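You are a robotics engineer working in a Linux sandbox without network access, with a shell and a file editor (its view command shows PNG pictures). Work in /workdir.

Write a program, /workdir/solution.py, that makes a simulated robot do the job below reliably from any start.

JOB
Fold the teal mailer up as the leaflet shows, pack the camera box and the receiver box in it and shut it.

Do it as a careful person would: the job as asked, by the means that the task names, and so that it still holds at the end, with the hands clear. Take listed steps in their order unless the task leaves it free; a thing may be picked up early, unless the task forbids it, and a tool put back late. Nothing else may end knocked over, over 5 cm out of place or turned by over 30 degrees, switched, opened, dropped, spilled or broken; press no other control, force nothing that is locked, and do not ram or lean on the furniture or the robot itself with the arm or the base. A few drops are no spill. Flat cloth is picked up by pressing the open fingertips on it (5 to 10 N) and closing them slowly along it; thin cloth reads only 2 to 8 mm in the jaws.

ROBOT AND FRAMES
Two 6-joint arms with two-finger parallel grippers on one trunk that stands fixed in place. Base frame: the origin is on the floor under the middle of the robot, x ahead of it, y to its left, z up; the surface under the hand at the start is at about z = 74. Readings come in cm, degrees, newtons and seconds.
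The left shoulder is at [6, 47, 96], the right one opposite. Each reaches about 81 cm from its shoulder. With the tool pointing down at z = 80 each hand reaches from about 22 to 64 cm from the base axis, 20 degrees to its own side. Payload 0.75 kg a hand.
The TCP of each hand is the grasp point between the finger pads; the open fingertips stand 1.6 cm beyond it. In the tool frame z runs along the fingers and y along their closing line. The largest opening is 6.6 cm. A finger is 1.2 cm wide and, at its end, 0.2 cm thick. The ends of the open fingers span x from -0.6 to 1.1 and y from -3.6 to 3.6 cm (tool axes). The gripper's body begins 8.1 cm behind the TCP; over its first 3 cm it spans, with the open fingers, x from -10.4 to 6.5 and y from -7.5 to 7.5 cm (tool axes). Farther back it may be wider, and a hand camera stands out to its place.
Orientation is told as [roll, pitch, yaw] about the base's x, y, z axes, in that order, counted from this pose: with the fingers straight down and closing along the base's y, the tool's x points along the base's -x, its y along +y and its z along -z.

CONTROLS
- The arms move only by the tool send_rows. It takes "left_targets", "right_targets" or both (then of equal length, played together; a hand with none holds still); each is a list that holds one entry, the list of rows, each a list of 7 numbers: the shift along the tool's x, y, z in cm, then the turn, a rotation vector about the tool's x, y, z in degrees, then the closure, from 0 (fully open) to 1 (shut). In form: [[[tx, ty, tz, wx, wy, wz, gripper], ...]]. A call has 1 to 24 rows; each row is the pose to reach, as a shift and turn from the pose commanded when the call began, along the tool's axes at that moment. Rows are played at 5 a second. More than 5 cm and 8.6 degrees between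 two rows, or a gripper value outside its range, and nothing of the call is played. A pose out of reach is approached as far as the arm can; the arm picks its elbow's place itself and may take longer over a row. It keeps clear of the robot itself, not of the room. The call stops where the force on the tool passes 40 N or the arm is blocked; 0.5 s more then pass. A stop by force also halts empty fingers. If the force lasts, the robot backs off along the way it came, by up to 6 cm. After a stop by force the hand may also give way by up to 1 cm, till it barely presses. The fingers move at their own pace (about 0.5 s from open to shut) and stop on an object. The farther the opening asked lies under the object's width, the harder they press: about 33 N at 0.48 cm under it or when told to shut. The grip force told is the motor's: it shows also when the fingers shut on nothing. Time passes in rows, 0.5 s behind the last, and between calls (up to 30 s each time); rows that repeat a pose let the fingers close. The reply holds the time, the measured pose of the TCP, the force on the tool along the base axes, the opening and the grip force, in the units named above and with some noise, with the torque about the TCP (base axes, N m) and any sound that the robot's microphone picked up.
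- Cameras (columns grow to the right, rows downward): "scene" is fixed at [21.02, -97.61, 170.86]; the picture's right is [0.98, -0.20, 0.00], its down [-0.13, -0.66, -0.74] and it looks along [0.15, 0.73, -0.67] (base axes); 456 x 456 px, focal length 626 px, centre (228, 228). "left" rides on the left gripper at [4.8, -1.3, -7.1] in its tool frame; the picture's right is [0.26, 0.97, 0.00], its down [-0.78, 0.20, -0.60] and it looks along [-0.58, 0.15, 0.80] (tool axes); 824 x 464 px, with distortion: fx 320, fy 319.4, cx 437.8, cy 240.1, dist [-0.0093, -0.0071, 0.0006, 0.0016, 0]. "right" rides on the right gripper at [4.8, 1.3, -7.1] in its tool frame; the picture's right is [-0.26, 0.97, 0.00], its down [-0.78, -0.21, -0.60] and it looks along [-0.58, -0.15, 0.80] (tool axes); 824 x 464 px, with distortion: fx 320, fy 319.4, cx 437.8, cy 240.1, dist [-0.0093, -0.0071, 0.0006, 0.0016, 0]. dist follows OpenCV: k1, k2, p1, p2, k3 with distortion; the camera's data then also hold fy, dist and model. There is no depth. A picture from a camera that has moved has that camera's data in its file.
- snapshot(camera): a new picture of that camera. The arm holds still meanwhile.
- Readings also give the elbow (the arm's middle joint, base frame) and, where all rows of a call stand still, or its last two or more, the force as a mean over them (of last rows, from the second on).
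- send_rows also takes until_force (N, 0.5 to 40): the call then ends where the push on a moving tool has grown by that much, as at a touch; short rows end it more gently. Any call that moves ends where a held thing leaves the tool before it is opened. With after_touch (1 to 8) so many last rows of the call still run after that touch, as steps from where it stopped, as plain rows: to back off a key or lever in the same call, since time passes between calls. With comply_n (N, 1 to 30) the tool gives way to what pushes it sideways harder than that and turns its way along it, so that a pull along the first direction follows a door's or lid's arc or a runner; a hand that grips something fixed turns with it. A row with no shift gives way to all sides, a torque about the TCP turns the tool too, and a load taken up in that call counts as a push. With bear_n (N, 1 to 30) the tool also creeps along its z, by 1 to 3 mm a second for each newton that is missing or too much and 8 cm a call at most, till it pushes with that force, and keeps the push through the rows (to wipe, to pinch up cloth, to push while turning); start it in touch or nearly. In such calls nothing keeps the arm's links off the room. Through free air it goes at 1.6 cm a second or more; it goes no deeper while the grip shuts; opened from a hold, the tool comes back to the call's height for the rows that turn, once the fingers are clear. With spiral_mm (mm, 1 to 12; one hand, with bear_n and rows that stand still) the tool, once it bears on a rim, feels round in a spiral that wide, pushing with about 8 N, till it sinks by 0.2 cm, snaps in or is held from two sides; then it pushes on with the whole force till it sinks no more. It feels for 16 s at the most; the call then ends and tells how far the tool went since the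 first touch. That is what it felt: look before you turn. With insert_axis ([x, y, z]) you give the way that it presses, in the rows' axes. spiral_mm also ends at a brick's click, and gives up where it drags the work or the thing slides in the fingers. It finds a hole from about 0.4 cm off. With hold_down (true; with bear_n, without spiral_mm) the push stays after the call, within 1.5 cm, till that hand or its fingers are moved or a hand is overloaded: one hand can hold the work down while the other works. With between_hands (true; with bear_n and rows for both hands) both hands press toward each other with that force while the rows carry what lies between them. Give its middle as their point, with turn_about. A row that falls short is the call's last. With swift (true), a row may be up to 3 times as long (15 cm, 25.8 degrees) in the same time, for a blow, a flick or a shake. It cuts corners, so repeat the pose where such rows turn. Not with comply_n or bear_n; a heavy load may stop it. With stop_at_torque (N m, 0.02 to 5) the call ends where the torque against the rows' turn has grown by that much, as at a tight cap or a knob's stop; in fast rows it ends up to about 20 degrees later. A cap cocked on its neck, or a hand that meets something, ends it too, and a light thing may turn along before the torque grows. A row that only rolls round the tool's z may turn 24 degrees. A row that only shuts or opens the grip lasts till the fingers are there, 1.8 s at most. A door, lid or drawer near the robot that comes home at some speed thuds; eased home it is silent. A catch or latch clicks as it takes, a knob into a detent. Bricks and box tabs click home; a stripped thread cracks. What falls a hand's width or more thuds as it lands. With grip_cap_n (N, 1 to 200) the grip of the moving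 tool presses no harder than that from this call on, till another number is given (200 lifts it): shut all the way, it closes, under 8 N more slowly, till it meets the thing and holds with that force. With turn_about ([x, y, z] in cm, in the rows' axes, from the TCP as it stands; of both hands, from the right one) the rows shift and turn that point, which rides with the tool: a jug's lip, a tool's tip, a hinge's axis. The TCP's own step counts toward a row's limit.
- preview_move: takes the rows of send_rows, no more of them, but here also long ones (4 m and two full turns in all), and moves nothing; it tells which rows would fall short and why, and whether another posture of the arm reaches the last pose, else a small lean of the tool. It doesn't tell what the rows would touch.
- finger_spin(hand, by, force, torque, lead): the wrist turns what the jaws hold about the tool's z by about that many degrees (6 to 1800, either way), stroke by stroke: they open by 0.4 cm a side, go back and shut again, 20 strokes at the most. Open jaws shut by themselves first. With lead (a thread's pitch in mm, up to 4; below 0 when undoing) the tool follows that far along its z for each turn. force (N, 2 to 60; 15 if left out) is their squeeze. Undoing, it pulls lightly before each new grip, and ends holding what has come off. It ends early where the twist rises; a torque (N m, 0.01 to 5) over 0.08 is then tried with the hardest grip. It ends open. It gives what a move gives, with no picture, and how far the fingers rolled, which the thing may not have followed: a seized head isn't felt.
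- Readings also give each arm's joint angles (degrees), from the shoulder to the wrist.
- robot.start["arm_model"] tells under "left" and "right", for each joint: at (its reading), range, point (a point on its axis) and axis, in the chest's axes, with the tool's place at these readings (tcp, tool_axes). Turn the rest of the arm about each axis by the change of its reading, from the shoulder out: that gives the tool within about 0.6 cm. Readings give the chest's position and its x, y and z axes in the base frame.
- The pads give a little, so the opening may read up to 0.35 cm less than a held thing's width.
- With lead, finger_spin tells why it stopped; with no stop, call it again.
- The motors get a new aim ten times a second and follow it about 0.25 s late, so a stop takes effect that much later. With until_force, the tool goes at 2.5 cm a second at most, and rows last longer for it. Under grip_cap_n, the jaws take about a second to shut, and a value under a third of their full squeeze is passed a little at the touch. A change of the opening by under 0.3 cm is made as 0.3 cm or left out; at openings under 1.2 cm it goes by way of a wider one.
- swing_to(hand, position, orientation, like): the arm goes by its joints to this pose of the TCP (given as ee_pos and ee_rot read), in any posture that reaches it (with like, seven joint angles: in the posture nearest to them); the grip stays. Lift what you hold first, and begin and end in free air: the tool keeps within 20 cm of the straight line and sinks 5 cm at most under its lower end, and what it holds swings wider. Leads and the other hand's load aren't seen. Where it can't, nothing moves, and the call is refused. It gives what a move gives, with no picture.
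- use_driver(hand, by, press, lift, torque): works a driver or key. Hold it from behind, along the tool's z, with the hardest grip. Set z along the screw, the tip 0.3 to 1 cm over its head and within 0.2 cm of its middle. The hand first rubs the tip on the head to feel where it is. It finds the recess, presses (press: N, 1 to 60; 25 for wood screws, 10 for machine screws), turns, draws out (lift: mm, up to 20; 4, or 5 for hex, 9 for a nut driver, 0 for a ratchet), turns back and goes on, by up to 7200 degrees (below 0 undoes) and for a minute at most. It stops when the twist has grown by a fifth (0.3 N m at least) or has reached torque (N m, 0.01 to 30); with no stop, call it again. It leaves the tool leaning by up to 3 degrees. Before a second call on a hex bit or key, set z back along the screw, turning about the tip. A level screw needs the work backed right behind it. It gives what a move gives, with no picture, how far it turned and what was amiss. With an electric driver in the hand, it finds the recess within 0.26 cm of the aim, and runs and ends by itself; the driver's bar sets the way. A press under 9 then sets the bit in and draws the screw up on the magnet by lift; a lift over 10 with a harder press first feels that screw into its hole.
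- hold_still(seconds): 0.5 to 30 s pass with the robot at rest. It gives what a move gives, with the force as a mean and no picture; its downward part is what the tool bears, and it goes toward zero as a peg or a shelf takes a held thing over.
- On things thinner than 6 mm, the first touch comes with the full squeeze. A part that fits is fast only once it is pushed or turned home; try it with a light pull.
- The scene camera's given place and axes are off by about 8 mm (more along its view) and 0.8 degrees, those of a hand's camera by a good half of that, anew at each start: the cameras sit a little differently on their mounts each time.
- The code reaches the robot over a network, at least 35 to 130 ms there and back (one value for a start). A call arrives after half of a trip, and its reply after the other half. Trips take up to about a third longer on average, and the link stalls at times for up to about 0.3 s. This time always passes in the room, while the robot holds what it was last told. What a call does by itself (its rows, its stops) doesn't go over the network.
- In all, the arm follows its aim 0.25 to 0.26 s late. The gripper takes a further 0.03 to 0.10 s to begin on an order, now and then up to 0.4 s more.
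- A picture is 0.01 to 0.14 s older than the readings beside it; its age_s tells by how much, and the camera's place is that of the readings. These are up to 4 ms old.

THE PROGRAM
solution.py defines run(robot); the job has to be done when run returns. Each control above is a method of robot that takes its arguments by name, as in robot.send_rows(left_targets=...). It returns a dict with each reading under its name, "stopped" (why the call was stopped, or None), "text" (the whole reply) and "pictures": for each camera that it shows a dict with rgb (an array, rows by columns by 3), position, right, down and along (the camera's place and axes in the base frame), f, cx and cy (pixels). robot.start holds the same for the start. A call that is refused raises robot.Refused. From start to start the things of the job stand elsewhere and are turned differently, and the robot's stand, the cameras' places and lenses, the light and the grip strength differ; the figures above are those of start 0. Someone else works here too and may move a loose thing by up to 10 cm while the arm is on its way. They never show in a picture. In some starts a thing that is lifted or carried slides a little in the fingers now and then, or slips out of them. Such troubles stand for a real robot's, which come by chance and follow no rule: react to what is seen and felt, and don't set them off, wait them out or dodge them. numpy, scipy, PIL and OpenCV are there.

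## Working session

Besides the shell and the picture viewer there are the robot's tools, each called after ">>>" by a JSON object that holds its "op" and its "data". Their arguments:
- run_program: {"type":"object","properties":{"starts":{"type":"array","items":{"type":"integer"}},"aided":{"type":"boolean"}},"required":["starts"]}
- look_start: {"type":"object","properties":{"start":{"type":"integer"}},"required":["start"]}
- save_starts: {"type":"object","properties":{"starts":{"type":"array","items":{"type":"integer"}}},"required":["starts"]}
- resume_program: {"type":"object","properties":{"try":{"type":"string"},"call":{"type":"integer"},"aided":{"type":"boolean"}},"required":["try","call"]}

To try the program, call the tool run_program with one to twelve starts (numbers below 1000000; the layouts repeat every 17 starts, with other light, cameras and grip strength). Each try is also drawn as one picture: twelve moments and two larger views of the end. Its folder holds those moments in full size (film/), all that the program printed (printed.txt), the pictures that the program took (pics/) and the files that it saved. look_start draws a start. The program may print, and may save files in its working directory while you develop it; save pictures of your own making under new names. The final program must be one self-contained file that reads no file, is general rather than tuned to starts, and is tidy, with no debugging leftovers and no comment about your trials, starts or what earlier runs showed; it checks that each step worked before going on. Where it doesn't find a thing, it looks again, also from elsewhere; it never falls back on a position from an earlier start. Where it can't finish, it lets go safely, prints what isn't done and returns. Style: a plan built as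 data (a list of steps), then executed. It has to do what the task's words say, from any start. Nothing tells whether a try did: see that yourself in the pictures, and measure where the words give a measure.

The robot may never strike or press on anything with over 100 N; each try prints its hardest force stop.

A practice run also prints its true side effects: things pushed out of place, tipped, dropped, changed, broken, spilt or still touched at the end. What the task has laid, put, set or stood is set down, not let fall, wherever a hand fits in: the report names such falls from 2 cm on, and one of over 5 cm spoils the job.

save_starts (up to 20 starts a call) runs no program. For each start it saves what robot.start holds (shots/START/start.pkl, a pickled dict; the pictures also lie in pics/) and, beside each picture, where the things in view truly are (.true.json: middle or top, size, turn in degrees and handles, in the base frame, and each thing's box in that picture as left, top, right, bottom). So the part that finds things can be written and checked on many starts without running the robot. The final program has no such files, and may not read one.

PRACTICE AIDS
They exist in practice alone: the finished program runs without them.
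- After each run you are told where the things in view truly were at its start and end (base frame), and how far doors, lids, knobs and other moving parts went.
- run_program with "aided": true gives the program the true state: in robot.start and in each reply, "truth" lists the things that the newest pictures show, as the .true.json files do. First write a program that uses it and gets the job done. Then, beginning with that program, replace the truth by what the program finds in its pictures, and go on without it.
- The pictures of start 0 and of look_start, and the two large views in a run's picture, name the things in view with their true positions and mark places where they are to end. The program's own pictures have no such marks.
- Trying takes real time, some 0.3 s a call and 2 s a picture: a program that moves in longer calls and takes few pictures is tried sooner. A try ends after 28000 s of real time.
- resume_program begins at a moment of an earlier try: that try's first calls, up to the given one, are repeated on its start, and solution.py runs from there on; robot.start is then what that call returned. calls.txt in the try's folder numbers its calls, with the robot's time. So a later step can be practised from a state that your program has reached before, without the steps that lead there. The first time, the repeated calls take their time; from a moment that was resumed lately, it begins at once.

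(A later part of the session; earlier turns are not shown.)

```bash
cd /workdir && ls && cat src/a_base.py && cat src/b_model.py
```

```text
__pycache__
build.py
cl.py
dev.py
fake.py
harness.py
lg.py
lib.py
mont.py
o.sh
old
opt.py
pics
runs
shots
sim.py
solution.py
src
st3.py
start0
t1.py
t10.py
t11.py
t12.py
t13.py
t14.py
t15.py
t2.py
t3.py
t4.py
t5.py
t6.py
t7.py
t8.py
t9.py
vis.py
work.py
"""Fold the teal mailer, pack the camera box and the receiver box in it and shut it.

Lengths are in cm, angles in degrees, forces in newtons.  The mailer frame has its origin on the
table under the middle of the mailer's floor, X toward the lid, Y to the left and Z up.
"""
from collections import namedtuple

import cv2
import numpy as np
from scipy import ndimage
from scipy.spatial.transform import Rotation

TABLE = 74.0
LEFT, RIGHT = 1, -1
EX, EY, EZ = np.eye(3)


class Trouble(Exception):
    """A move or a look did not go as planned."""


# ---------------------------------------------------------------------------------- geometry

def turn(vector):
    return Rotation.from_rotvec(vector, degrees=True).as_matrix()


def turn_vector(matrix):
    return Rotation.from_matrix(matrix).as_rotvec(degrees=True)


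def axis_turn(axis, angle):
    c, s = np.cos(np.radians(angle)), np.sin(np.radians(angle))
    i, j = (axis + 1) % 3, (axis + 2) % 3
    matrix = np.eye(3)
    matrix[i, i], matrix[i, j], matrix[j, i], matrix[j, j] = c, -s, s, c
    return matrix


def rx(angle):
    return axis_turn(0, angle)


def ry(angle):
    return axis_turn(1, angle)


def rz(angle):
    return axis_turn(2, angle)


def cos(angle):
    return np.cos(np.radians(angle))


def sin(angle):
    return np.sin(np.radians(angle))


def bearing(vector):
    return np.degrees(np.arctan2(vector[1], vector[0]))


def wrap(angle, period=360):
    return (angle + period / 2) % period - period / 2


def vec(*values):
    return np.array(values, float)


def between(table, key):
    """The values of a table of {key: values}, interpolated at this key."""
    return np.array([np.interp(key, list(table), column) for column in zip(*table.values())])


def robust_fit(residuals, x, mean, spread, scale, rounds=4):
    """Gauss-Newton with Cauchy weights and a Gaussian prior; returns the fit and its spread."""
    x, prior = np.array(x, float), np.diag(1 / np.asarray(spread, float) ** 2)
    for _ in range(rounds):
        r = residuals(x)
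        jacobian = np.array([(residuals(x + d) - r) / 0.01 for d in 0.01 * np.eye(len(x))]).T
        weighted = jacobian / (scale ** 2 + r ** 2)[:, None]
        normal = weighted.T @ jacobian + prior
        x -= np.linalg.solve(normal, weighted.T @ r + prior @ (x - mean))
    return x, np.sqrt(np.diag(np.linalg.inv(normal)))


# -------------------------------------------------------------------------------------- arms

FINGERS_DOWN = np.diag([-1.0, 1.0, -1.0])
FLANGE = np.array([[0.0, 0.0, 1.0], [0.0, 1.0, 0.0], [-1.0, 0.0, 0.0]])
UPPER_ARM, ELBOW_OFFSET, FOREARM, HAND = 30.594, 11.31, 30.0, 20.0
JOINT_RANGE = np.array([[-175, 175], [-104, 70], [2, 178], [-175, 175], [-105, 126], [-175, 175]])
JOINT_STIFFNESS = vec(66, 210, 210, 40, 150, 10)      # N m per radian
OPEN = 6.6
TIP = vec(0.22, 0, 1.57)                              # between the fingertips, in the tool frame

# A goal for a hand: the tool's point `tip` goes to `point`, with these axes and this opening,
# while the hand pushes with the force `push`.
Goal = namedtuple("Goal", "point axes opening tip push", defaults=(None, TIP, np.zeros(3)))


def tool(heading, lean=0, spin=0):
    """Tool axes with the fingers pointing `lean` off straight down, toward `heading`."""
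    return rz(heading) @ ry(-lean) @ FINGERS_DOWN @ rz(spin)


class Arm:
    """Kinematics of one arm, with its calibration and a model of its soft, sticky joints."""

    def __init__(self, side, start):
        self.side, self.name = side, "left" if side == LEFT else "right"
        self.shoulder = np.array(start["chest position"], float) + vec(6, 47 * side, 0)
        axes = Rotation.from_euler("xyz", start[self.name + "_ee_rot"], degrees=True).as_matrix() @ FINGERS_DOWN
        camera = start["pictures"][self.name]
        self.mount = (axes.T @ np.subtract(camera["position"], start[self.name + "_ee_pos"]),
                      axes.T @ np.array([camera["right"], camera["down"], camera["along"]], float).T)
        self.offsets, self.shift, self.tool_shift = np.zeros(6), np.zeros(3), np.zeros(3)
        self.camera_error = np.zeros(6)
        self.trim, self.slack = np.zeros(6), np.zeros(6)
        self.opening, self.push = OPEN, np.zeros(3)
        self.joints = self.rounding = self.width = self.grip = self.aim = self.command = None

    def chain(self, q):
        """Points on the six joint axes, their directions, and the pose of the tool."""
        waist = rz(-self.side * q[0])
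        elbow = self.shoulder + waist @ ry(q[1] + ELBOW_OFFSET) @ EZ * UPPER_ARM
        forearm = waist @ ry(q[1] + q[2] - 90)
        wrist = elbow + forearm[:, 0] * FOREARM
        rolled = forearm @ rx(-self.side * q[3])
        axes = rolled @ ry(q[4]) @ rx(-self.side * q[5]) @ FLANGE
        points = np.array([self.shoulder, self.shoulder, elbow, wrist, wrist, wrist])
        directions = np.array([-self.side * EZ, waist[:, 1], waist[:, 1], -self.side * forearm[:, 0],
                               rolled[:, 1], -self.side * axes[:, 2]])
        return points, directions, (wrist + HAND * axes[:, 2], axes)

    def read_pose(self, q):
        """The tool's pose as the robot reckons it from its joints."""
        return self.chain(q)[2]

    def true_pose(self, q):
        point, axes = self.read_pose(q + self.offsets)
        return point + self.shift + axes @ self.tool_shift, axes

    def true_mount(self):
        return self.mount[0] + self.camera_error[:3], turn(self.camera_error[3:]) @ self.mount[1]

    def camera_pose(self, q):
        (point, axes), (offset, facing) = self.true_pose(q), self.true_mount()
        return point + axes @ offset, axes @ facing

    def solve(self, point, axes):
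        """The joint readings that truly put the tool at this pose."""
        return self.invert(point - self.shift - axes @ self.tool_shift, axes) - self.offsets

    def invert(self, point, axes):
        """The inverse of read_pose, for the posture with the elbow up and the wrist bent down."""
        reach = point - HAND * axes[:, 2] - self.shoulder
        length = np.linalg.norm(reach)
        if length > UPPER_ARM + FOREARM - 0.6:
            raise Trouble("a pose is out of the %s arm's reach" % self.name)
        lift = np.arccos((UPPER_ARM ** 2 + length ** 2 - FOREARM ** 2) / (2 * UPPER_ARM * length))
        bend = np.arccos((UPPER_ARM ** 2 + FOREARM ** 2 - length ** 2) / (2 * UPPER_ARM * FOREARM))
        q1 = np.degrees(np.arccos(reach[2] / length) - lift) - ELBOW_OFFSET
        q2 = 180 - np.degrees(bend) + ELBOW_OFFSET
        wrist = (rz(bearing(reach)) @ ry(q1 + q2 - 90)).T @ axes @ FLANGE.T
        u, v, w = Rotation.from_matrix(wrist).as_euler("XYX", degrees=True)
        return vec(-self.side * bearing(reach), q1, q2, -self.side * u, v, -self.side * w)

    def command_for(self, q, push):
        """The pose to command so that the joints come to q against sag, friction and the push."""
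        points, directions, (point, axes) = self.chain(q)
        lever = np.cross(point - 10 * axes[:, 2] - points, -EZ)
        weight = (lever * directions).sum(1)
        sag = vec(0, 0.025, 0.004, 0, 0, 0) * weight
        friction = vec(0.13, 0.08, 0.33, 0.17, 0.18, 0.05) + vec(0, 0.014, 0, 0, 0, 0) * abs(weight)
        torque = (np.cross(point + TIP[2] * axes[:, 2] - points, push) * directions).sum(1) / 100
        self.slack = np.clip(self.slack + (q - self.aim) / 0.15, -1, 1)
        self.aim, self.push = q, push
        lead = np.degrees(torque / JOINT_STIFFNESS) + friction * self.slack - sag + self.trim
        return self.read_pose(q + lead)

    def at(self, tip=TIP):
        """Where a point of the tool truly is."""
        point, axes = self.true_pose(self.joints)
        return point + self.rounding + axes @ tip

    def aimed(self, tip=TIP):
        """The goal that the hand was last sent to."""
        point, axes = self.true_pose(self.aim)
        return Goal(point + axes @ tip, axes, self.opening, tip, self.push)


class Body:
    """Both arms: turns goals in the base frame into rows and plays them."""

    def __init__(self, robot):
        self.robot = robot
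        self.arms = {side: Arm(side, robot.start) for side in (LEFT, RIGHT)}
        self.take(robot.start)
        self.restart()

    def take(self, reply):
        self.reply = reply
        for arm in self.arms.values():
            arm.joints = np.delete(np.array(reply[arm.name + "_joint angles"], float), 2)
            arm.rounding = reply[arm.name + "_ee_pos"] - arm.read_pose(arm.joints)[0]
            arm.width, arm.grip = reply[arm.name + "_gripper_width"], reply[arm.name + "_finger_force"]

    def restart(self):
        """Go on from where the arms are, as the robot does after a stop."""
        for arm in self.arms.values():
            arm.aim, arm.push, arm.trim = arm.joints, np.zeros(3), np.zeros(6)
            arm.command = arm.read_pose(arm.joints)

    def anchor(self, arm):
        """Give the hand an absolute command, so that the commanded pose is known exactly."""
        arm.command = point, axes = arm.command_for(arm.aim, np.zeros(3))
        angles = Rotation.from_matrix(axes @ FINGERS_DOWN).as_euler("xyz", degrees=True)
        self.take(self.robot.swing_to(hand=arm.name, position=point.tolist(), orientation=angles.tolist(),
                                      like=np.insert(arm.aim, 2, 0).tolist()))

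    def play(self, paths, **options):
        """Play equally long lists of (joints, opening, push), one for each moving arm."""
        for first in range(0, len(next(iter(paths.values()))), 24):
            targets = {}
            for arm, path in paths.items():
                origin, axes = arm.command
                rows = []
                for q, arm.opening, push in path[first:first + 24]:
                    arm.command = arm.command_for(q, push)
                    rows.append([*(axes.T @ (arm.command[0] - origin)).tolist(),
                                 *turn_vector(axes.T @ arm.command[1]).tolist(),
                                 float(np.clip(1 - arm.opening / OPEN, 0, 1))])
                targets[arm.name + "_targets"] = [rows]
            self.take(self.robot.send_rows(**targets, **options))
            short = [key for key, value in self.reply.items() if "out of reach" in key and value]
            if self.reply["stopped"] or short:
                self.restart()
                raise Trouble("a move was cut short: %s" % (self.reply["stopped"] or short[0]))

    @staticmethod
    def trace(arm, goals, step, swing):
        """Rows that lead the tool through the goals in straight lines."""
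        q, opening, push, path = arm.aim, arm.opening, arm.push, []
        for goal in goals:
            point, axes = arm.true_pose(q)
            point = point + axes @ goal.tip
            twist = turn_vector(axes.T @ goal.axes)
            width = opening if goal.opening is None else goal.opening
            count = 1 + int(max(np.linalg.norm(goal.point - point) / step, np.linalg.norm(twist) / swing,
                                np.linalg.norm(goal.push - push) / 4) - 1e-3)
            for k in np.arange(1, count + 1) / count:
                turned = axes @ turn(k * twist)
                q = arm.solve(point + k * (goal.point - point) - turned @ goal.tip, turned)
                path.append((q, opening + k * (width - opening), push + k * (goal.push - push)))
            opening, push = width, goal.push
        return path

    def move(self, plans, step=2.0, swing=5.0, dwell=0, **options):
        """Lead each arm in `plans` through its list of goals."""
        paths = {arm: self.trace(arm, goals, step, swing) for arm, goals in plans.items()}
        count = max(map(len, paths.values())) + dwell
        self.play({arm: path + path[-1:] * (count - len(path)) for arm, path in paths.items()}, **options)

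    def sweep(self, targets, opening=None):
        """Take each arm to its target joints along a straight line in joint space."""
        def rows_needed(arm, q):
            poses = [arm.read_pose(arm.aim + k * (q - arm.aim)) for k in np.linspace(0, 1, 9)]
            return max(max(np.linalg.norm(b[0] - a[0]) / 3.2, np.linalg.norm(turn_vector(a[1].T @ b[1])) / 6.5)
                       for a, b in zip(poses, poses[1:])) * 8

        for arm in targets:
            arm.trim = np.zeros(6)
        count = 1 + int(max(rows_needed(arm, q) for arm, q in targets.items()))
        self.play({arm: [(arm.aim + k / count * (q - arm.aim), arm.opening if opening is None else opening,
                          np.zeros(3)) for k in range(1, count + 1)] for arm, q in targets.items()})

    def settle(self, *arms, within=0.12):
        """Trim away what is left between aim and reading; for hands in free air only."""
        for _ in range(3):
            off = [arm for arm in arms if np.linalg.norm(arm.at() - arm.aimed().point) > within]
            if not off:
                break
            for arm in off:
                lack = arm.aim - arm.joints
                way = np.where(np.abs(lack) > 0.08, np.sign(lack), arm.slack)
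                arm.trim, arm.slack = np.clip(arm.trim + 0.9 * lack * (way == arm.slack), -1, 1), way
            self.play({arm: [(arm.aim, arm.opening, arm.push)] for arm in off})
        for arm in arms:
            arm.trim = np.zeros(6)


# ------------------------------------------------------------------------------ the mailer

CARD = 0.3


def arc(x, y, radius, start, end, count):
    return [(x + radius * cos(a), y + radius * sin(a)) for a in np.linspace(start, end, count)]


def mirrored(half):
    return half + [(x, -y) for x, y in reversed(half)]


# A panel of the flat blank: its parent, a point on its crease, the crease's axis, its outline.
Panel = namedtuple("Panel", "parent pivot axis outline")


def blank_panels():
    panels = {
        "floor": Panel(None, (0, 0), EZ, mirrored([(-5.65, 9.33), (5.65, 9.33)])),
        "front": Panel("floor", (-5.65, 0), EY,
                       mirrored(arc(-11.9, 0, 1, 15, 90, 4) + [(-11.9, 8.97), (-5.65, 8.97)])),
        "back": Panel("floor", (5.65, 0), -EY, mirrored([(5.65, 8.97), (11.95, 8.97)])),
        "lid": Panel("back", (11.95, 0), -EY, mirrored([(11.95, 8.2), (23.0, 8.2)])),
        "tuck": Panel("lid", (23.0, 0), -EY, mirrored([(23.0, 7.7)] + arc(26.55, 5.7, 2, 90, 0, 4))),
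    }
    ear = [(5.97, 8.97), (6.03, 13.6), (6.3, 14.15), (10.25, 14.15), (11.55, 11.7), (11.7, 8.97)]
    wing = [(12.1, 8.2), (12.6, 9.75), (13.55, 11.15), (15.05, 12.5), (16.8, 13.55), (20.4, 13.55), (22.15, 8.2)]
    for side in (LEFT, RIGHT):
        for name, parent, crease, outline in (
                ("front ear", "front", 9.0, [(-x, y) for x, y in ear]),
                ("back ear", "back", 9.0, ear),
                ("wing", "lid", 8.17, wing),
                ("outer", "floor", 9.33, [(-5.8, 9.33), (-5.8, 15.63), (5.8, 15.63), (5.8, 9.33)]),
                ("top", ("outer", side), 15.63, [(-5.33, 15.63), (-5.33, 16.3), (5.33, 16.3), (5.33, 15.63)]),
                ("inner", ("top", side), 16.3, [(-5.33, 16.3), (-5.13, 22.43), (5.13, 22.43), (5.33, 16.3)])):
            panels[name, side] = Panel(parent, (0, side * crease), side * EX, [(x, side * y) for x, y in outline])
    return panels


PANELS = blank_panels()


class Mailer:
    """Where the mailer lies (x, y, yaw) and how far each panel is folded."""

    def __init__(self, place, folds=None):
        self.place = np.array(place, float)
        self.folds = {name: 0.0 for name in PANELS} if folds is None else dict(folds)

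    @property
    def axes(self):
        return rz(self.place[2])

    def to_base(self, points):
        return np.asarray(points, float) @ self.axes.T + vec(*self.place[:2], TABLE)

    def from_base(self, points):
        return (np.asarray(points, float) - vec(*self.place[:2], TABLE)) @ self.axes

    def frames(self):
        """For each panel, the turn and shift that take the flat blank's points to the base frame."""
        frames = {None: (self.axes, vec(*self.place[:2], TABLE))}
        for name, panel in PANELS.items():
            axes, origin = frames[panel.parent]
            pivot, index = vec(*panel.pivot, CARD / 2), int(np.abs(panel.axis).argmax())
            folded = axes @ axis_turn(index, panel.axis[index] * self.folds[name])
            frames[name] = folded, origin + (axes - folded) @ pivot
        return frames


def edge_samples(outline, step=0.6, margin=0.3):
    """Points along an outline, and the outward normal at each."""
    corners = np.array(outline, float)
    following = np.roll(corners, -1, 0)
    sense = np.sign((corners[:, 0] * following[:, 1] - corners[:, 1] * following[:, 0]).sum())
    points, normals = [], []
    for a, b in zip(corners, following):
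        length = np.linalg.norm(b - a)
        count = int((length - 2 * margin) / step + 1) if length > 2 * margin else 0
        along = (b - a) / length
        for k in range(count):
            points.append((a + b) / 2 + along * step * (k - (count - 1) / 2))
            normals.append(sense * vec(along[1], -along[0]))
    return np.array(points), np.array(normals)


def all_edges():
    """Samples of all panels' outlines: the panel of each, its point and its normal in the flat blank."""
    samples = [edge_samples(panel.outline) for panel in PANELS.values()]
    owners = np.concatenate([[index] * len(points) for index, (points, _) in enumerate(samples)])
    return (owners, *(np.pad(np.concatenate(part), ((0, 0), (0, 1))) for part in zip(*samples)))


def panel_map():
    """The flat blank as a raster of millimetres that holds each panel's number, from 1 on."""
    raster = np.zeros((601, 601), np.uint8)
    for index, panel in enumerate(PANELS.values()):
        cv2.fillPoly(raster, [np.round(10 * np.array(panel.outline)[:, ::-1] + 300).astype(np.int32)], index + 1)
    return raster


EDGE_OWNER, EDGE_POINT, EDGE_NORMAL = all_edges()
PANEL_MAP = panel_map()
```

```bash
cd /workdir && cat src/d_job.py && cat src/e_fold.py
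```

```text
# ------------------------------------------------------------------------- moving and looking

REST = vec(25, -30, 122, 0, 88, 0)
LOOK = vec(48, -10, 105, 0, 68, 0)
SURVEY = [vec(21, 26, 95, 21, 61, -116), vec(17, 16, 130, 80, 63, -43), vec(57, -10, 135, -50, 40, -12),
          vec(62, 44, 57, -11, 84, 33), vec(69, 27, 81, -15, 57, 113), vec(46, 5, 113, 2, 66, -29)]


def goal(point, axes, opening=None, tip=TIP, push=(0, 0, 0)):
    return Goal(np.array(point, float), axes, opening, np.array(tip, float), np.array(push, float))


def lowest_tip(axes, y=0.0):
    """The end of the fingertip at `y` on the closing line that touches the table first."""
    return TIP + vec(-0.5 * np.clip(axes[2, 0] / 0.05, -1, 1), y, 0)


class Worker:
    """Moves and looks.  Goals are written for the left hand in the mailer frame, and are
    mirrored for the right hand."""

    def __init__(self, robot):
        self.robot, self.body = robot, Body(robot)
        self.arms = self.body.arms
        self.mailer = self.scene_error = None

    def placed(self, side, local):
        mirror, axes = np.diag([1.0, side, 1.0]), self.mailer.axes
        return Goal(self.mailer.to_base(mirror @ local.point), axes @ mirror @ local.axes @ mirror,
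                    local.opening, mirror @ local.tip, axes @ mirror @ local.push)

    def both(self, plans, **options):
        self.body.move({self.arms[side]: [self.placed(side, g) for g in goals] for side, goals in plans.items()},
                       **options)

    def go(self, side, *goals, **options):
        self.both({side: goals}, **options)

    def tip_at(self, side, tip=TIP):
        mirror = vec(1, side, 1)
        return mirror * self.mailer.from_base(self.arms[side].at(mirror * tip))

    def approach(self, goals, above=6.0):
        """Bring each hand in `goals` through free air over its goal, and down to it exactly."""
        targets = {self.arms[side]: self.placed(side, local) for side, local in goals.items()}
        opening = next(iter(goals.values())).opening
        self.body.sweep({arm: arm.solve(g.point + above * EZ - g.axes @ g.tip, g.axes)
                         for arm, g in targets.items()}, opening)
        self.body.move({arm: [g] for arm, g in targets.items()}, dwell=1)
        self.body.settle(*targets)

    def rise(self, *sides, by=(0, 0, 7), opening=None):
        """Ease off any push, then move the hands by a step in the mailer frame."""
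        eased = {self.arms[side]: self.arms[side].aimed()._replace(push=np.zeros(3)) for side in sides}
        self.body.move({arm: [g, g._replace(point=g.point + self.mailer.axes @ (vec(1, arm.side, 1) * by),
                                            opening=opening)] for arm, g in eased.items()})

    def rest(self, *sides):
        self.body.sweep({self.arms[side]: REST for side in sides or self.arms})

    def hand_view(self, side):
        arm = self.arms[side]
        return View(self.robot.snapshot(camera=arm.name)["pictures"][arm.name], arm)

    def scene_view(self):
        view = View(self.robot.snapshot(camera="scene")["pictures"]["scene"])
        if self.scene_error is not None:
            view.origin, view.axes = view.moved(self.scene_error)
        return view

    def look(self, *sides, unsure=()):
        """Update the mailer's state from the hand cameras, as the hands stand."""
        self.robot.hold_still(seconds=0.5)
        self.views = [self.hand_view(side) for side in sides or self.arms]
        self.mailer, support = track(self.views, self.mailer, unsure)
        return support

    def inspect(self, unsure=()):
        """Draw both hands back and look at the mailer from either side."""
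        self.body.sweep({arm: LOOK for arm in self.arms.values()}, OPEN)
        return self.look(unsure=unsure)

    def survey(self):
        """Find the flat blank, and use it as the target to calibrate arms and cameras."""
        for arm in self.arms.values():
            self.body.anchor(arm)
        self.rest()
        self.mailer = Mailer(find_blank(self.scene_view())[0])
        shots = {}
        for side, arm in self.arms.items():
            shots[arm] = []
            for joints in SURVEY:
                self.body.sweep({arm: joints}, OPEN)
                self.robot.hold_still(seconds=0.5)
                view = self.hand_view(side)
                rough = Mailer(find_blank(view, self.mailer.place, 6, 10)[0])
                shots[arm].append((view, locate_camera(view, rough)[1]))
            self.rest(side)
        error = calibrate(shots, self.mailer)
        self.scene_error = locate_camera(self.scene_view(), self.mailer)[0]
        return error


# ------------------------------------------------------------------------------------ folding

WALL_FOLDS = {
    "back": (1, -32, ((0, 70, 105, 140), (58, 14, -35, -76)), (8.4, 5, tool(-90, 15, -90)), (0, 18.5, tool(-90, 18, -90))),
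    "front": (-1, 38, ((0, 15, 30, 50, 75, 100, 125, 145, 162), (73, 78, 75, 60, 30, -5, -25, -42, -50)),
              (-8.4, 5, tool(-90, 15, -90)), (0, 18.5, tool(-90, 18, -90))),
}
ENDS = {"back": 1, "front": -1}
EAR_PUSH = {-45: (-108, 52, 0), 20: (-100, 52, 0), 90: (-78, 52, 0), 145: (-70, 54, -10)}
EAR_GRIPS = {"back": {90: (35, 90)}, "front": {0: (0, -90), 55: (-18, -90), 105: (-18, -90), 143: (3, -90)}}
HOOK = tool(-90, 10, -90)
FAR_SIDE = (0, 18.5, tool(-90, 15, 0), 12, OPEN)
ON_FLOOR = (-1.5, 5, tool(0, 10, 180))


class Folder(Worker):

    def press(self, goals, force=10, opening=0):
        """Pin the card to the table with the fingertips, at (x, y, axes) for each side."""
        down = {side: goal((x, y, CARD), axes, opening, lowest_tip(axes)) for side, (x, y, axes) in goals.items()}
        self.approach({side: g._replace(point=g.point + 1.2 * EZ) for side, g in down.items()})
        self.body.move({self.arms[side]: [self.placed(side, g), self.placed(side, g._replace(push=-force * EZ))]
                        for side, g in down.items()}, step=0.5)

    def hook(self, side, x, y, length, angle, force=9):
        """Raise a flap that lies flat with its edge at y, while the other hand holds the blank: set
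        a fingertip on the table, push it against the edge and follow the edge's arc."""
        pad = lowest_tip(HOOK, np.sign(HOOK[1, 1]) * OPEN / 2)
        edge = vec(x, y, 0.05)

        def at(point, push=(0, 0, 0)):
            return goal(point, HOOK, OPEN, pad, push)

        start = edge + 0.6 * EY
        self.approach({side: at(start + EZ)})
        self.go(side, at(start), at(start, -3 * EZ), step=0.4, dwell=1)
        edge[2] = self.tip_at(side, pad)[2]
        self.go(side, at(edge, -2 * EZ - force * EY), at(edge, -force * EY), step=0.15, dwell=2)
        self.note("at", side, pad)
        self.go(side, *[at(edge + length * (rx(a) @ EY - EY), -force * rx(a) @ EY)
                        for a in np.arange(angle, 0, -17 / length)[::-1]])
        self.note("arc", side, pad)
        end = edge + length * (rx(angle) @ EY - EY)
        self.go(side, at(end), at(vec(x, y + 1, end[2])))
        self.note("let go", side, pad)

    def slide(self, place, spot=(-2.5, 13.5), force=8, twist=10):
        """Pin both outer walls and slide the blank to a new place."""
        def upright(side):
            reach = self.mailer.to_base((spot[0], side * spot[1], 0)) - self.arms[side].shoulder
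            lean = np.degrees(np.arcsin(np.clip((np.hypot(*reach[:2]) - 53) / 20, 0, 0.7)))
            return tool(side * (bearing(reach) - self.mailer.place[2]), lean, side * bearing(reach) + twist)

        self.press({side: (*spot, upright(side)) for side in self.arms}, force)
        start, paths = self.mailer.place.copy(), {side: [] for side in self.arms}
        way = np.array(place) - start
        for share in np.linspace(0, 1, 3 + int(max(np.hypot(*way[:2]) / 0.7, abs(way[2]) / 2.5))):
            self.mailer.place = start + share * way
            for side, path in paths.items():
                axes = upright(side)
                path.append(self.placed(side, goal((*spot, CARD), axes, 0, lowest_tip(axes), -force * EZ)))
        for path in paths.values():
            for k in range(1, len(path)):
                heading = path[k].point - path[k - 1].point
                path[k] = path[k]._replace(push=path[k].push + 0.6 * force * heading / (np.linalg.norm(heading) + 0.01))
        self.body.move({self.arms[side]: path for side, path in paths.items()}, dwell=1)
        self.note("slid", LEFT), self.note("slid", RIGHT)
        self.rise(LEFT, RIGHT)

    def hold(self, side, x, y, axes, force=12, opening=0):
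        self.press({side: (x, y, axes)}, force, opening)

    def fold_wall(self, side, wall):
        """Pinch an ear of the front or back wall and crease the wall far over by it, so that it
        springs back to upright."""
        end, slant, ear_path, holder, steady = WALL_FOLDS[wall]
        hinge = vec(5.65 * end, 0, CARD / 2)

        def pinching(angle, opening=0.0, back=0.0):
            self.mailer.folds.update({wall: min(angle, 147), (wall + " ear", side): np.interp(angle, *ear_path)})
            ear = ry(-end * angle) @ rx(np.interp(angle, *ear_path))
            axes = ear @ rz(slant) @ tool(-90, 90, -90)
            point = hinge + ry(-end * angle) @ vec(3 * end, 9, 0) + 2.2 * ear[:, 1]
            return goal(point - back * axes[:, 2], axes, opening, TIP + max(opening - 0.8, 0) / 2 * EY)

        self.hold(-side, *holder)
        self.hook(side, 8.4 * end, 14.15, 5.15, 45)
        jaws = pinching(0, OPEN)
        pad = lowest_tip(jaws.axes, OPEN / 2)
        self.go(side, goal((8.8 * end, 15.3, 1.5), jaws.axes, OPEN, pad), goal((8.8 * end, 15.3, 0.35), jaws.axes, OPEN, pad), dwell=1)
        self.note("low", side, pad)
        self.go(side, goal((8.8 * end, 11.7, 0.35), jaws.axes, OPEN, pad), step=0.5)
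        self.note("in", side, pad)
        self.mailer.folds[wall + " ear", side] = ear_path[1][0]
        self.go(side, jaws, step=0.5, dwell=1)
        self.note("open", side, pad)
        assert self.robot.m is None or self.robot.A.get('LFe' if end < 0 else 'LBe', 50) > 30
        self.go(side, pinching(0, 0.8), pinching(0), step=0.4, dwell=2)
        self.note("shut", side)
        self.rise(-side)
        self.hold(-side, *steady, force=8)

        for stop in (45, 90, 135, 160):
            self.go(side, *[pinching(a) for a in range(int(stop - 40 if stop < 150 else 140), stop + 1, 5)], dwell=1)
            self.note("up %d" % stop, side)
        self.robot.hold_still(seconds=30)
        self.note("held", side)
        self.go(side, *[pinching(a) for a in range(155, 94, -5)], dwell=1)
        self.note("back", side)
        self.go(side, pinching(95)._replace(opening=2.5), pinching(90, back=7)._replace(opening=2.5))
        self.note("off", side)
        self.rise(-side)

    def on_ear(self, side, wall, wall_angle, angle, reach, height):
        """A point on a standing ear, and the ear's axes."""
        end = ENDS[wall]
        standing = ry(-end * wall_angle)
        ear = standing @ rx(angle)
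        return vec(5.65 * end, 0, CARD / 2) + standing @ vec(height * end, 9, 0) + reach * ear[:, 1], ear

    def push_ear(self, side, wall="back", most=145):
        """Push an ear far round with the shut fingers, so that it springs back to square."""
        def pushing(angle, back=0.0):
            self.mailer.folds[wall + " ear", side] = max(angle, rests)
            point, ear = self.on_ear(side, wall, self.mailer.folds[wall], angle, 4.0, 1.7)
            axes = tool(*between(EAR_PUSH, angle))
            return goal(point - 0.5 * ear[:, 2] - back * axes[:, 2], axes, 0)

        rests = self.mailer.folds[wall + " ear", side]
        first = min(rests, 60) - 35
        self.approach({side: pushing(first, 5)}, above=1.5)
        last = first
        for stop in (40, 90, most):
            self.go(side, *[pushing(a) for a in np.arange(stop, last - 1, -10)[::-1]], dwell=1)
            self.note("ear %d" % stop, side)
            last = stop
        self.robot.hold_still(seconds=8)
        rests = 86
        self.go(side, *[pushing(a) for a in range(most - 10, 59, -10)], pushing(60, 6))
        self.note("off")

    def square_ear(self, side, wall, most=90):
        """Pinch a standing ear, crease it by turning the hand, and leave it square with its wall upright."""
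        def pinching(wall_angle, angle, opening=0.0, back=0.0):
            self.mailer.folds.update({wall: wall_angle, (wall + " ear", side): angle})
            point, ear = self.on_ear(side, wall, wall_angle, angle, 3.2, 3.6)
            lean, spin = between(EAR_GRIPS[wall], angle)
            axes = ear @ rz(ENDS[wall] * (lean - 90)) @ tool(-90, 90, spin)
            return goal(point - back * axes[:, 2], axes, opening)

        standing, first = self.mailer.folds[wall], self.mailer.folds[wall + " ear", side]
        self.approach({side: pinching(standing, first, 5, 4)}, above=3)
        self.go(side, pinching(standing, first, 5), pinching(standing, first, 0.8), pinching(standing, first), step=1, dwell=2)
        self.note("shut", side)
        if most > 90:
            self.go(side, *[pinching(86, a) for a in np.arange(most, first, -10)[::-1]], dwell=1)
            self.note("over", side)
            self.robot.hold_still(seconds=8)
            self.go(side, *[pinching(86, a) for a in range(most - 10, 90, -10)])
        self.go(side, pinching(93, 92), dwell=2)
        self.note("square", side)
        self.go(side, pinching(92, 92, 2), pinching(88, 88, 2.5, 6))
        self.note("off")

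    def roll_wall(self, side):
        """Raise a side wall and roll its inner half down over the ears, until the tabs click."""
        x = -1.0

        def shape(outer, bend):
            self.mailer.folds.update({("outer", side): outer, ("top", side): bend / 2, ("inner", side): bend / 2})

        def on_inner(outer, bend, reach):
            shape(outer, bend)
            ridge = vec(x, 9.33, CARD / 2) + 6.3 * rx(outer) @ EY + 0.67 * rx(outer + bend / 2) @ EY
            return ridge + rx(outer + bend) @ vec(0, reach, -CARD / 2)

        axes = tool(-90, 25, -90)
        pad = self.hook(side, x, 22.43, 10, 20)
        for outer, bend in ((25, 10), (45, 20), (60, 25)):
            self.go(side, goal(on_inner(outer, bend, 4.8), axes, OPEN, pad), step=0.8, dwell=1)
            self.note("raise", side, pad)
        self.go(side, goal(on_inner(30, 10, 5), axes, OPEN, pad), goal((x, 22, 12), axes, OPEN, pad))
        self.note("off")
        self.mark("raised")
        self.roll_rest(side)

    def roll_rest(self, side):
        x = -1.0

        def shape(outer, bend):
            self.mailer.folds.update({("outer", side): outer, ("top", side): bend / 2, ("inner", side): bend / 2})

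        def on_inner(outer, bend, reach):
            shape(outer, bend)
            ridge = vec(x, 9.33, CARD / 2) + 6.3 * rx(outer) @ EY + 0.67 * rx(outer + bend / 2) @ EY
            return ridge + rx(outer + bend) @ vec(0, reach, -CARD / 2)

        def leading(point, lean, opening):
            return goal(point, tool(-90, lean, np.interp(lean, (8, 40), (90, 0))), opening, TIP + opening / 2 * EY)

        self.approach({side: leading((x, 23.5, 4), 50, 0)}, above=8)
        self.go(side, leading((x, 19, 4), 50, 0))
        for outer, bend, reach, lean, opening in ((50, 15, 3.5, 50, 0), (70, 20, 3.5, 45, 0), (88, 25, 3.5, 40, 0), (90, 50, 3.8, 25, 0), (90, 72, 4.2, 8, 0),
                                                 (90, 78, 4.2, 0, OPEN), (90, 100, 4.2, 0, OPEN), (90, 120, 4.2, 0, 6), (90, 140, 4.2, 0, 4.8),
                                                 (90, 160, 4.2, 0, 3.2), (90, 175, 4.2, 0, 1.8), (90, 182, 4.2, 0, 0.9)):
            g = leading(on_inner(outer, bend, reach), lean, opening)
            self.go(side, g, step=0.8, dwell=1)
            self.note("roll %d %d" % (outer, bend), side, g.tip)
            if bend == 50:
                self.rise(-side, by=(0, 3, 12))
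                self.rest(-side)
        self.go(side, g._replace(opening=0.3), dwell=3)
        self.note("squeeze", side)
        self.go(side, goal((x, 9, 2.5), g.axes, 2.5), goal((x, 9, 10), g.axes, 2.5))
        self.note("off")

    def note(self, *a):
        pass
```

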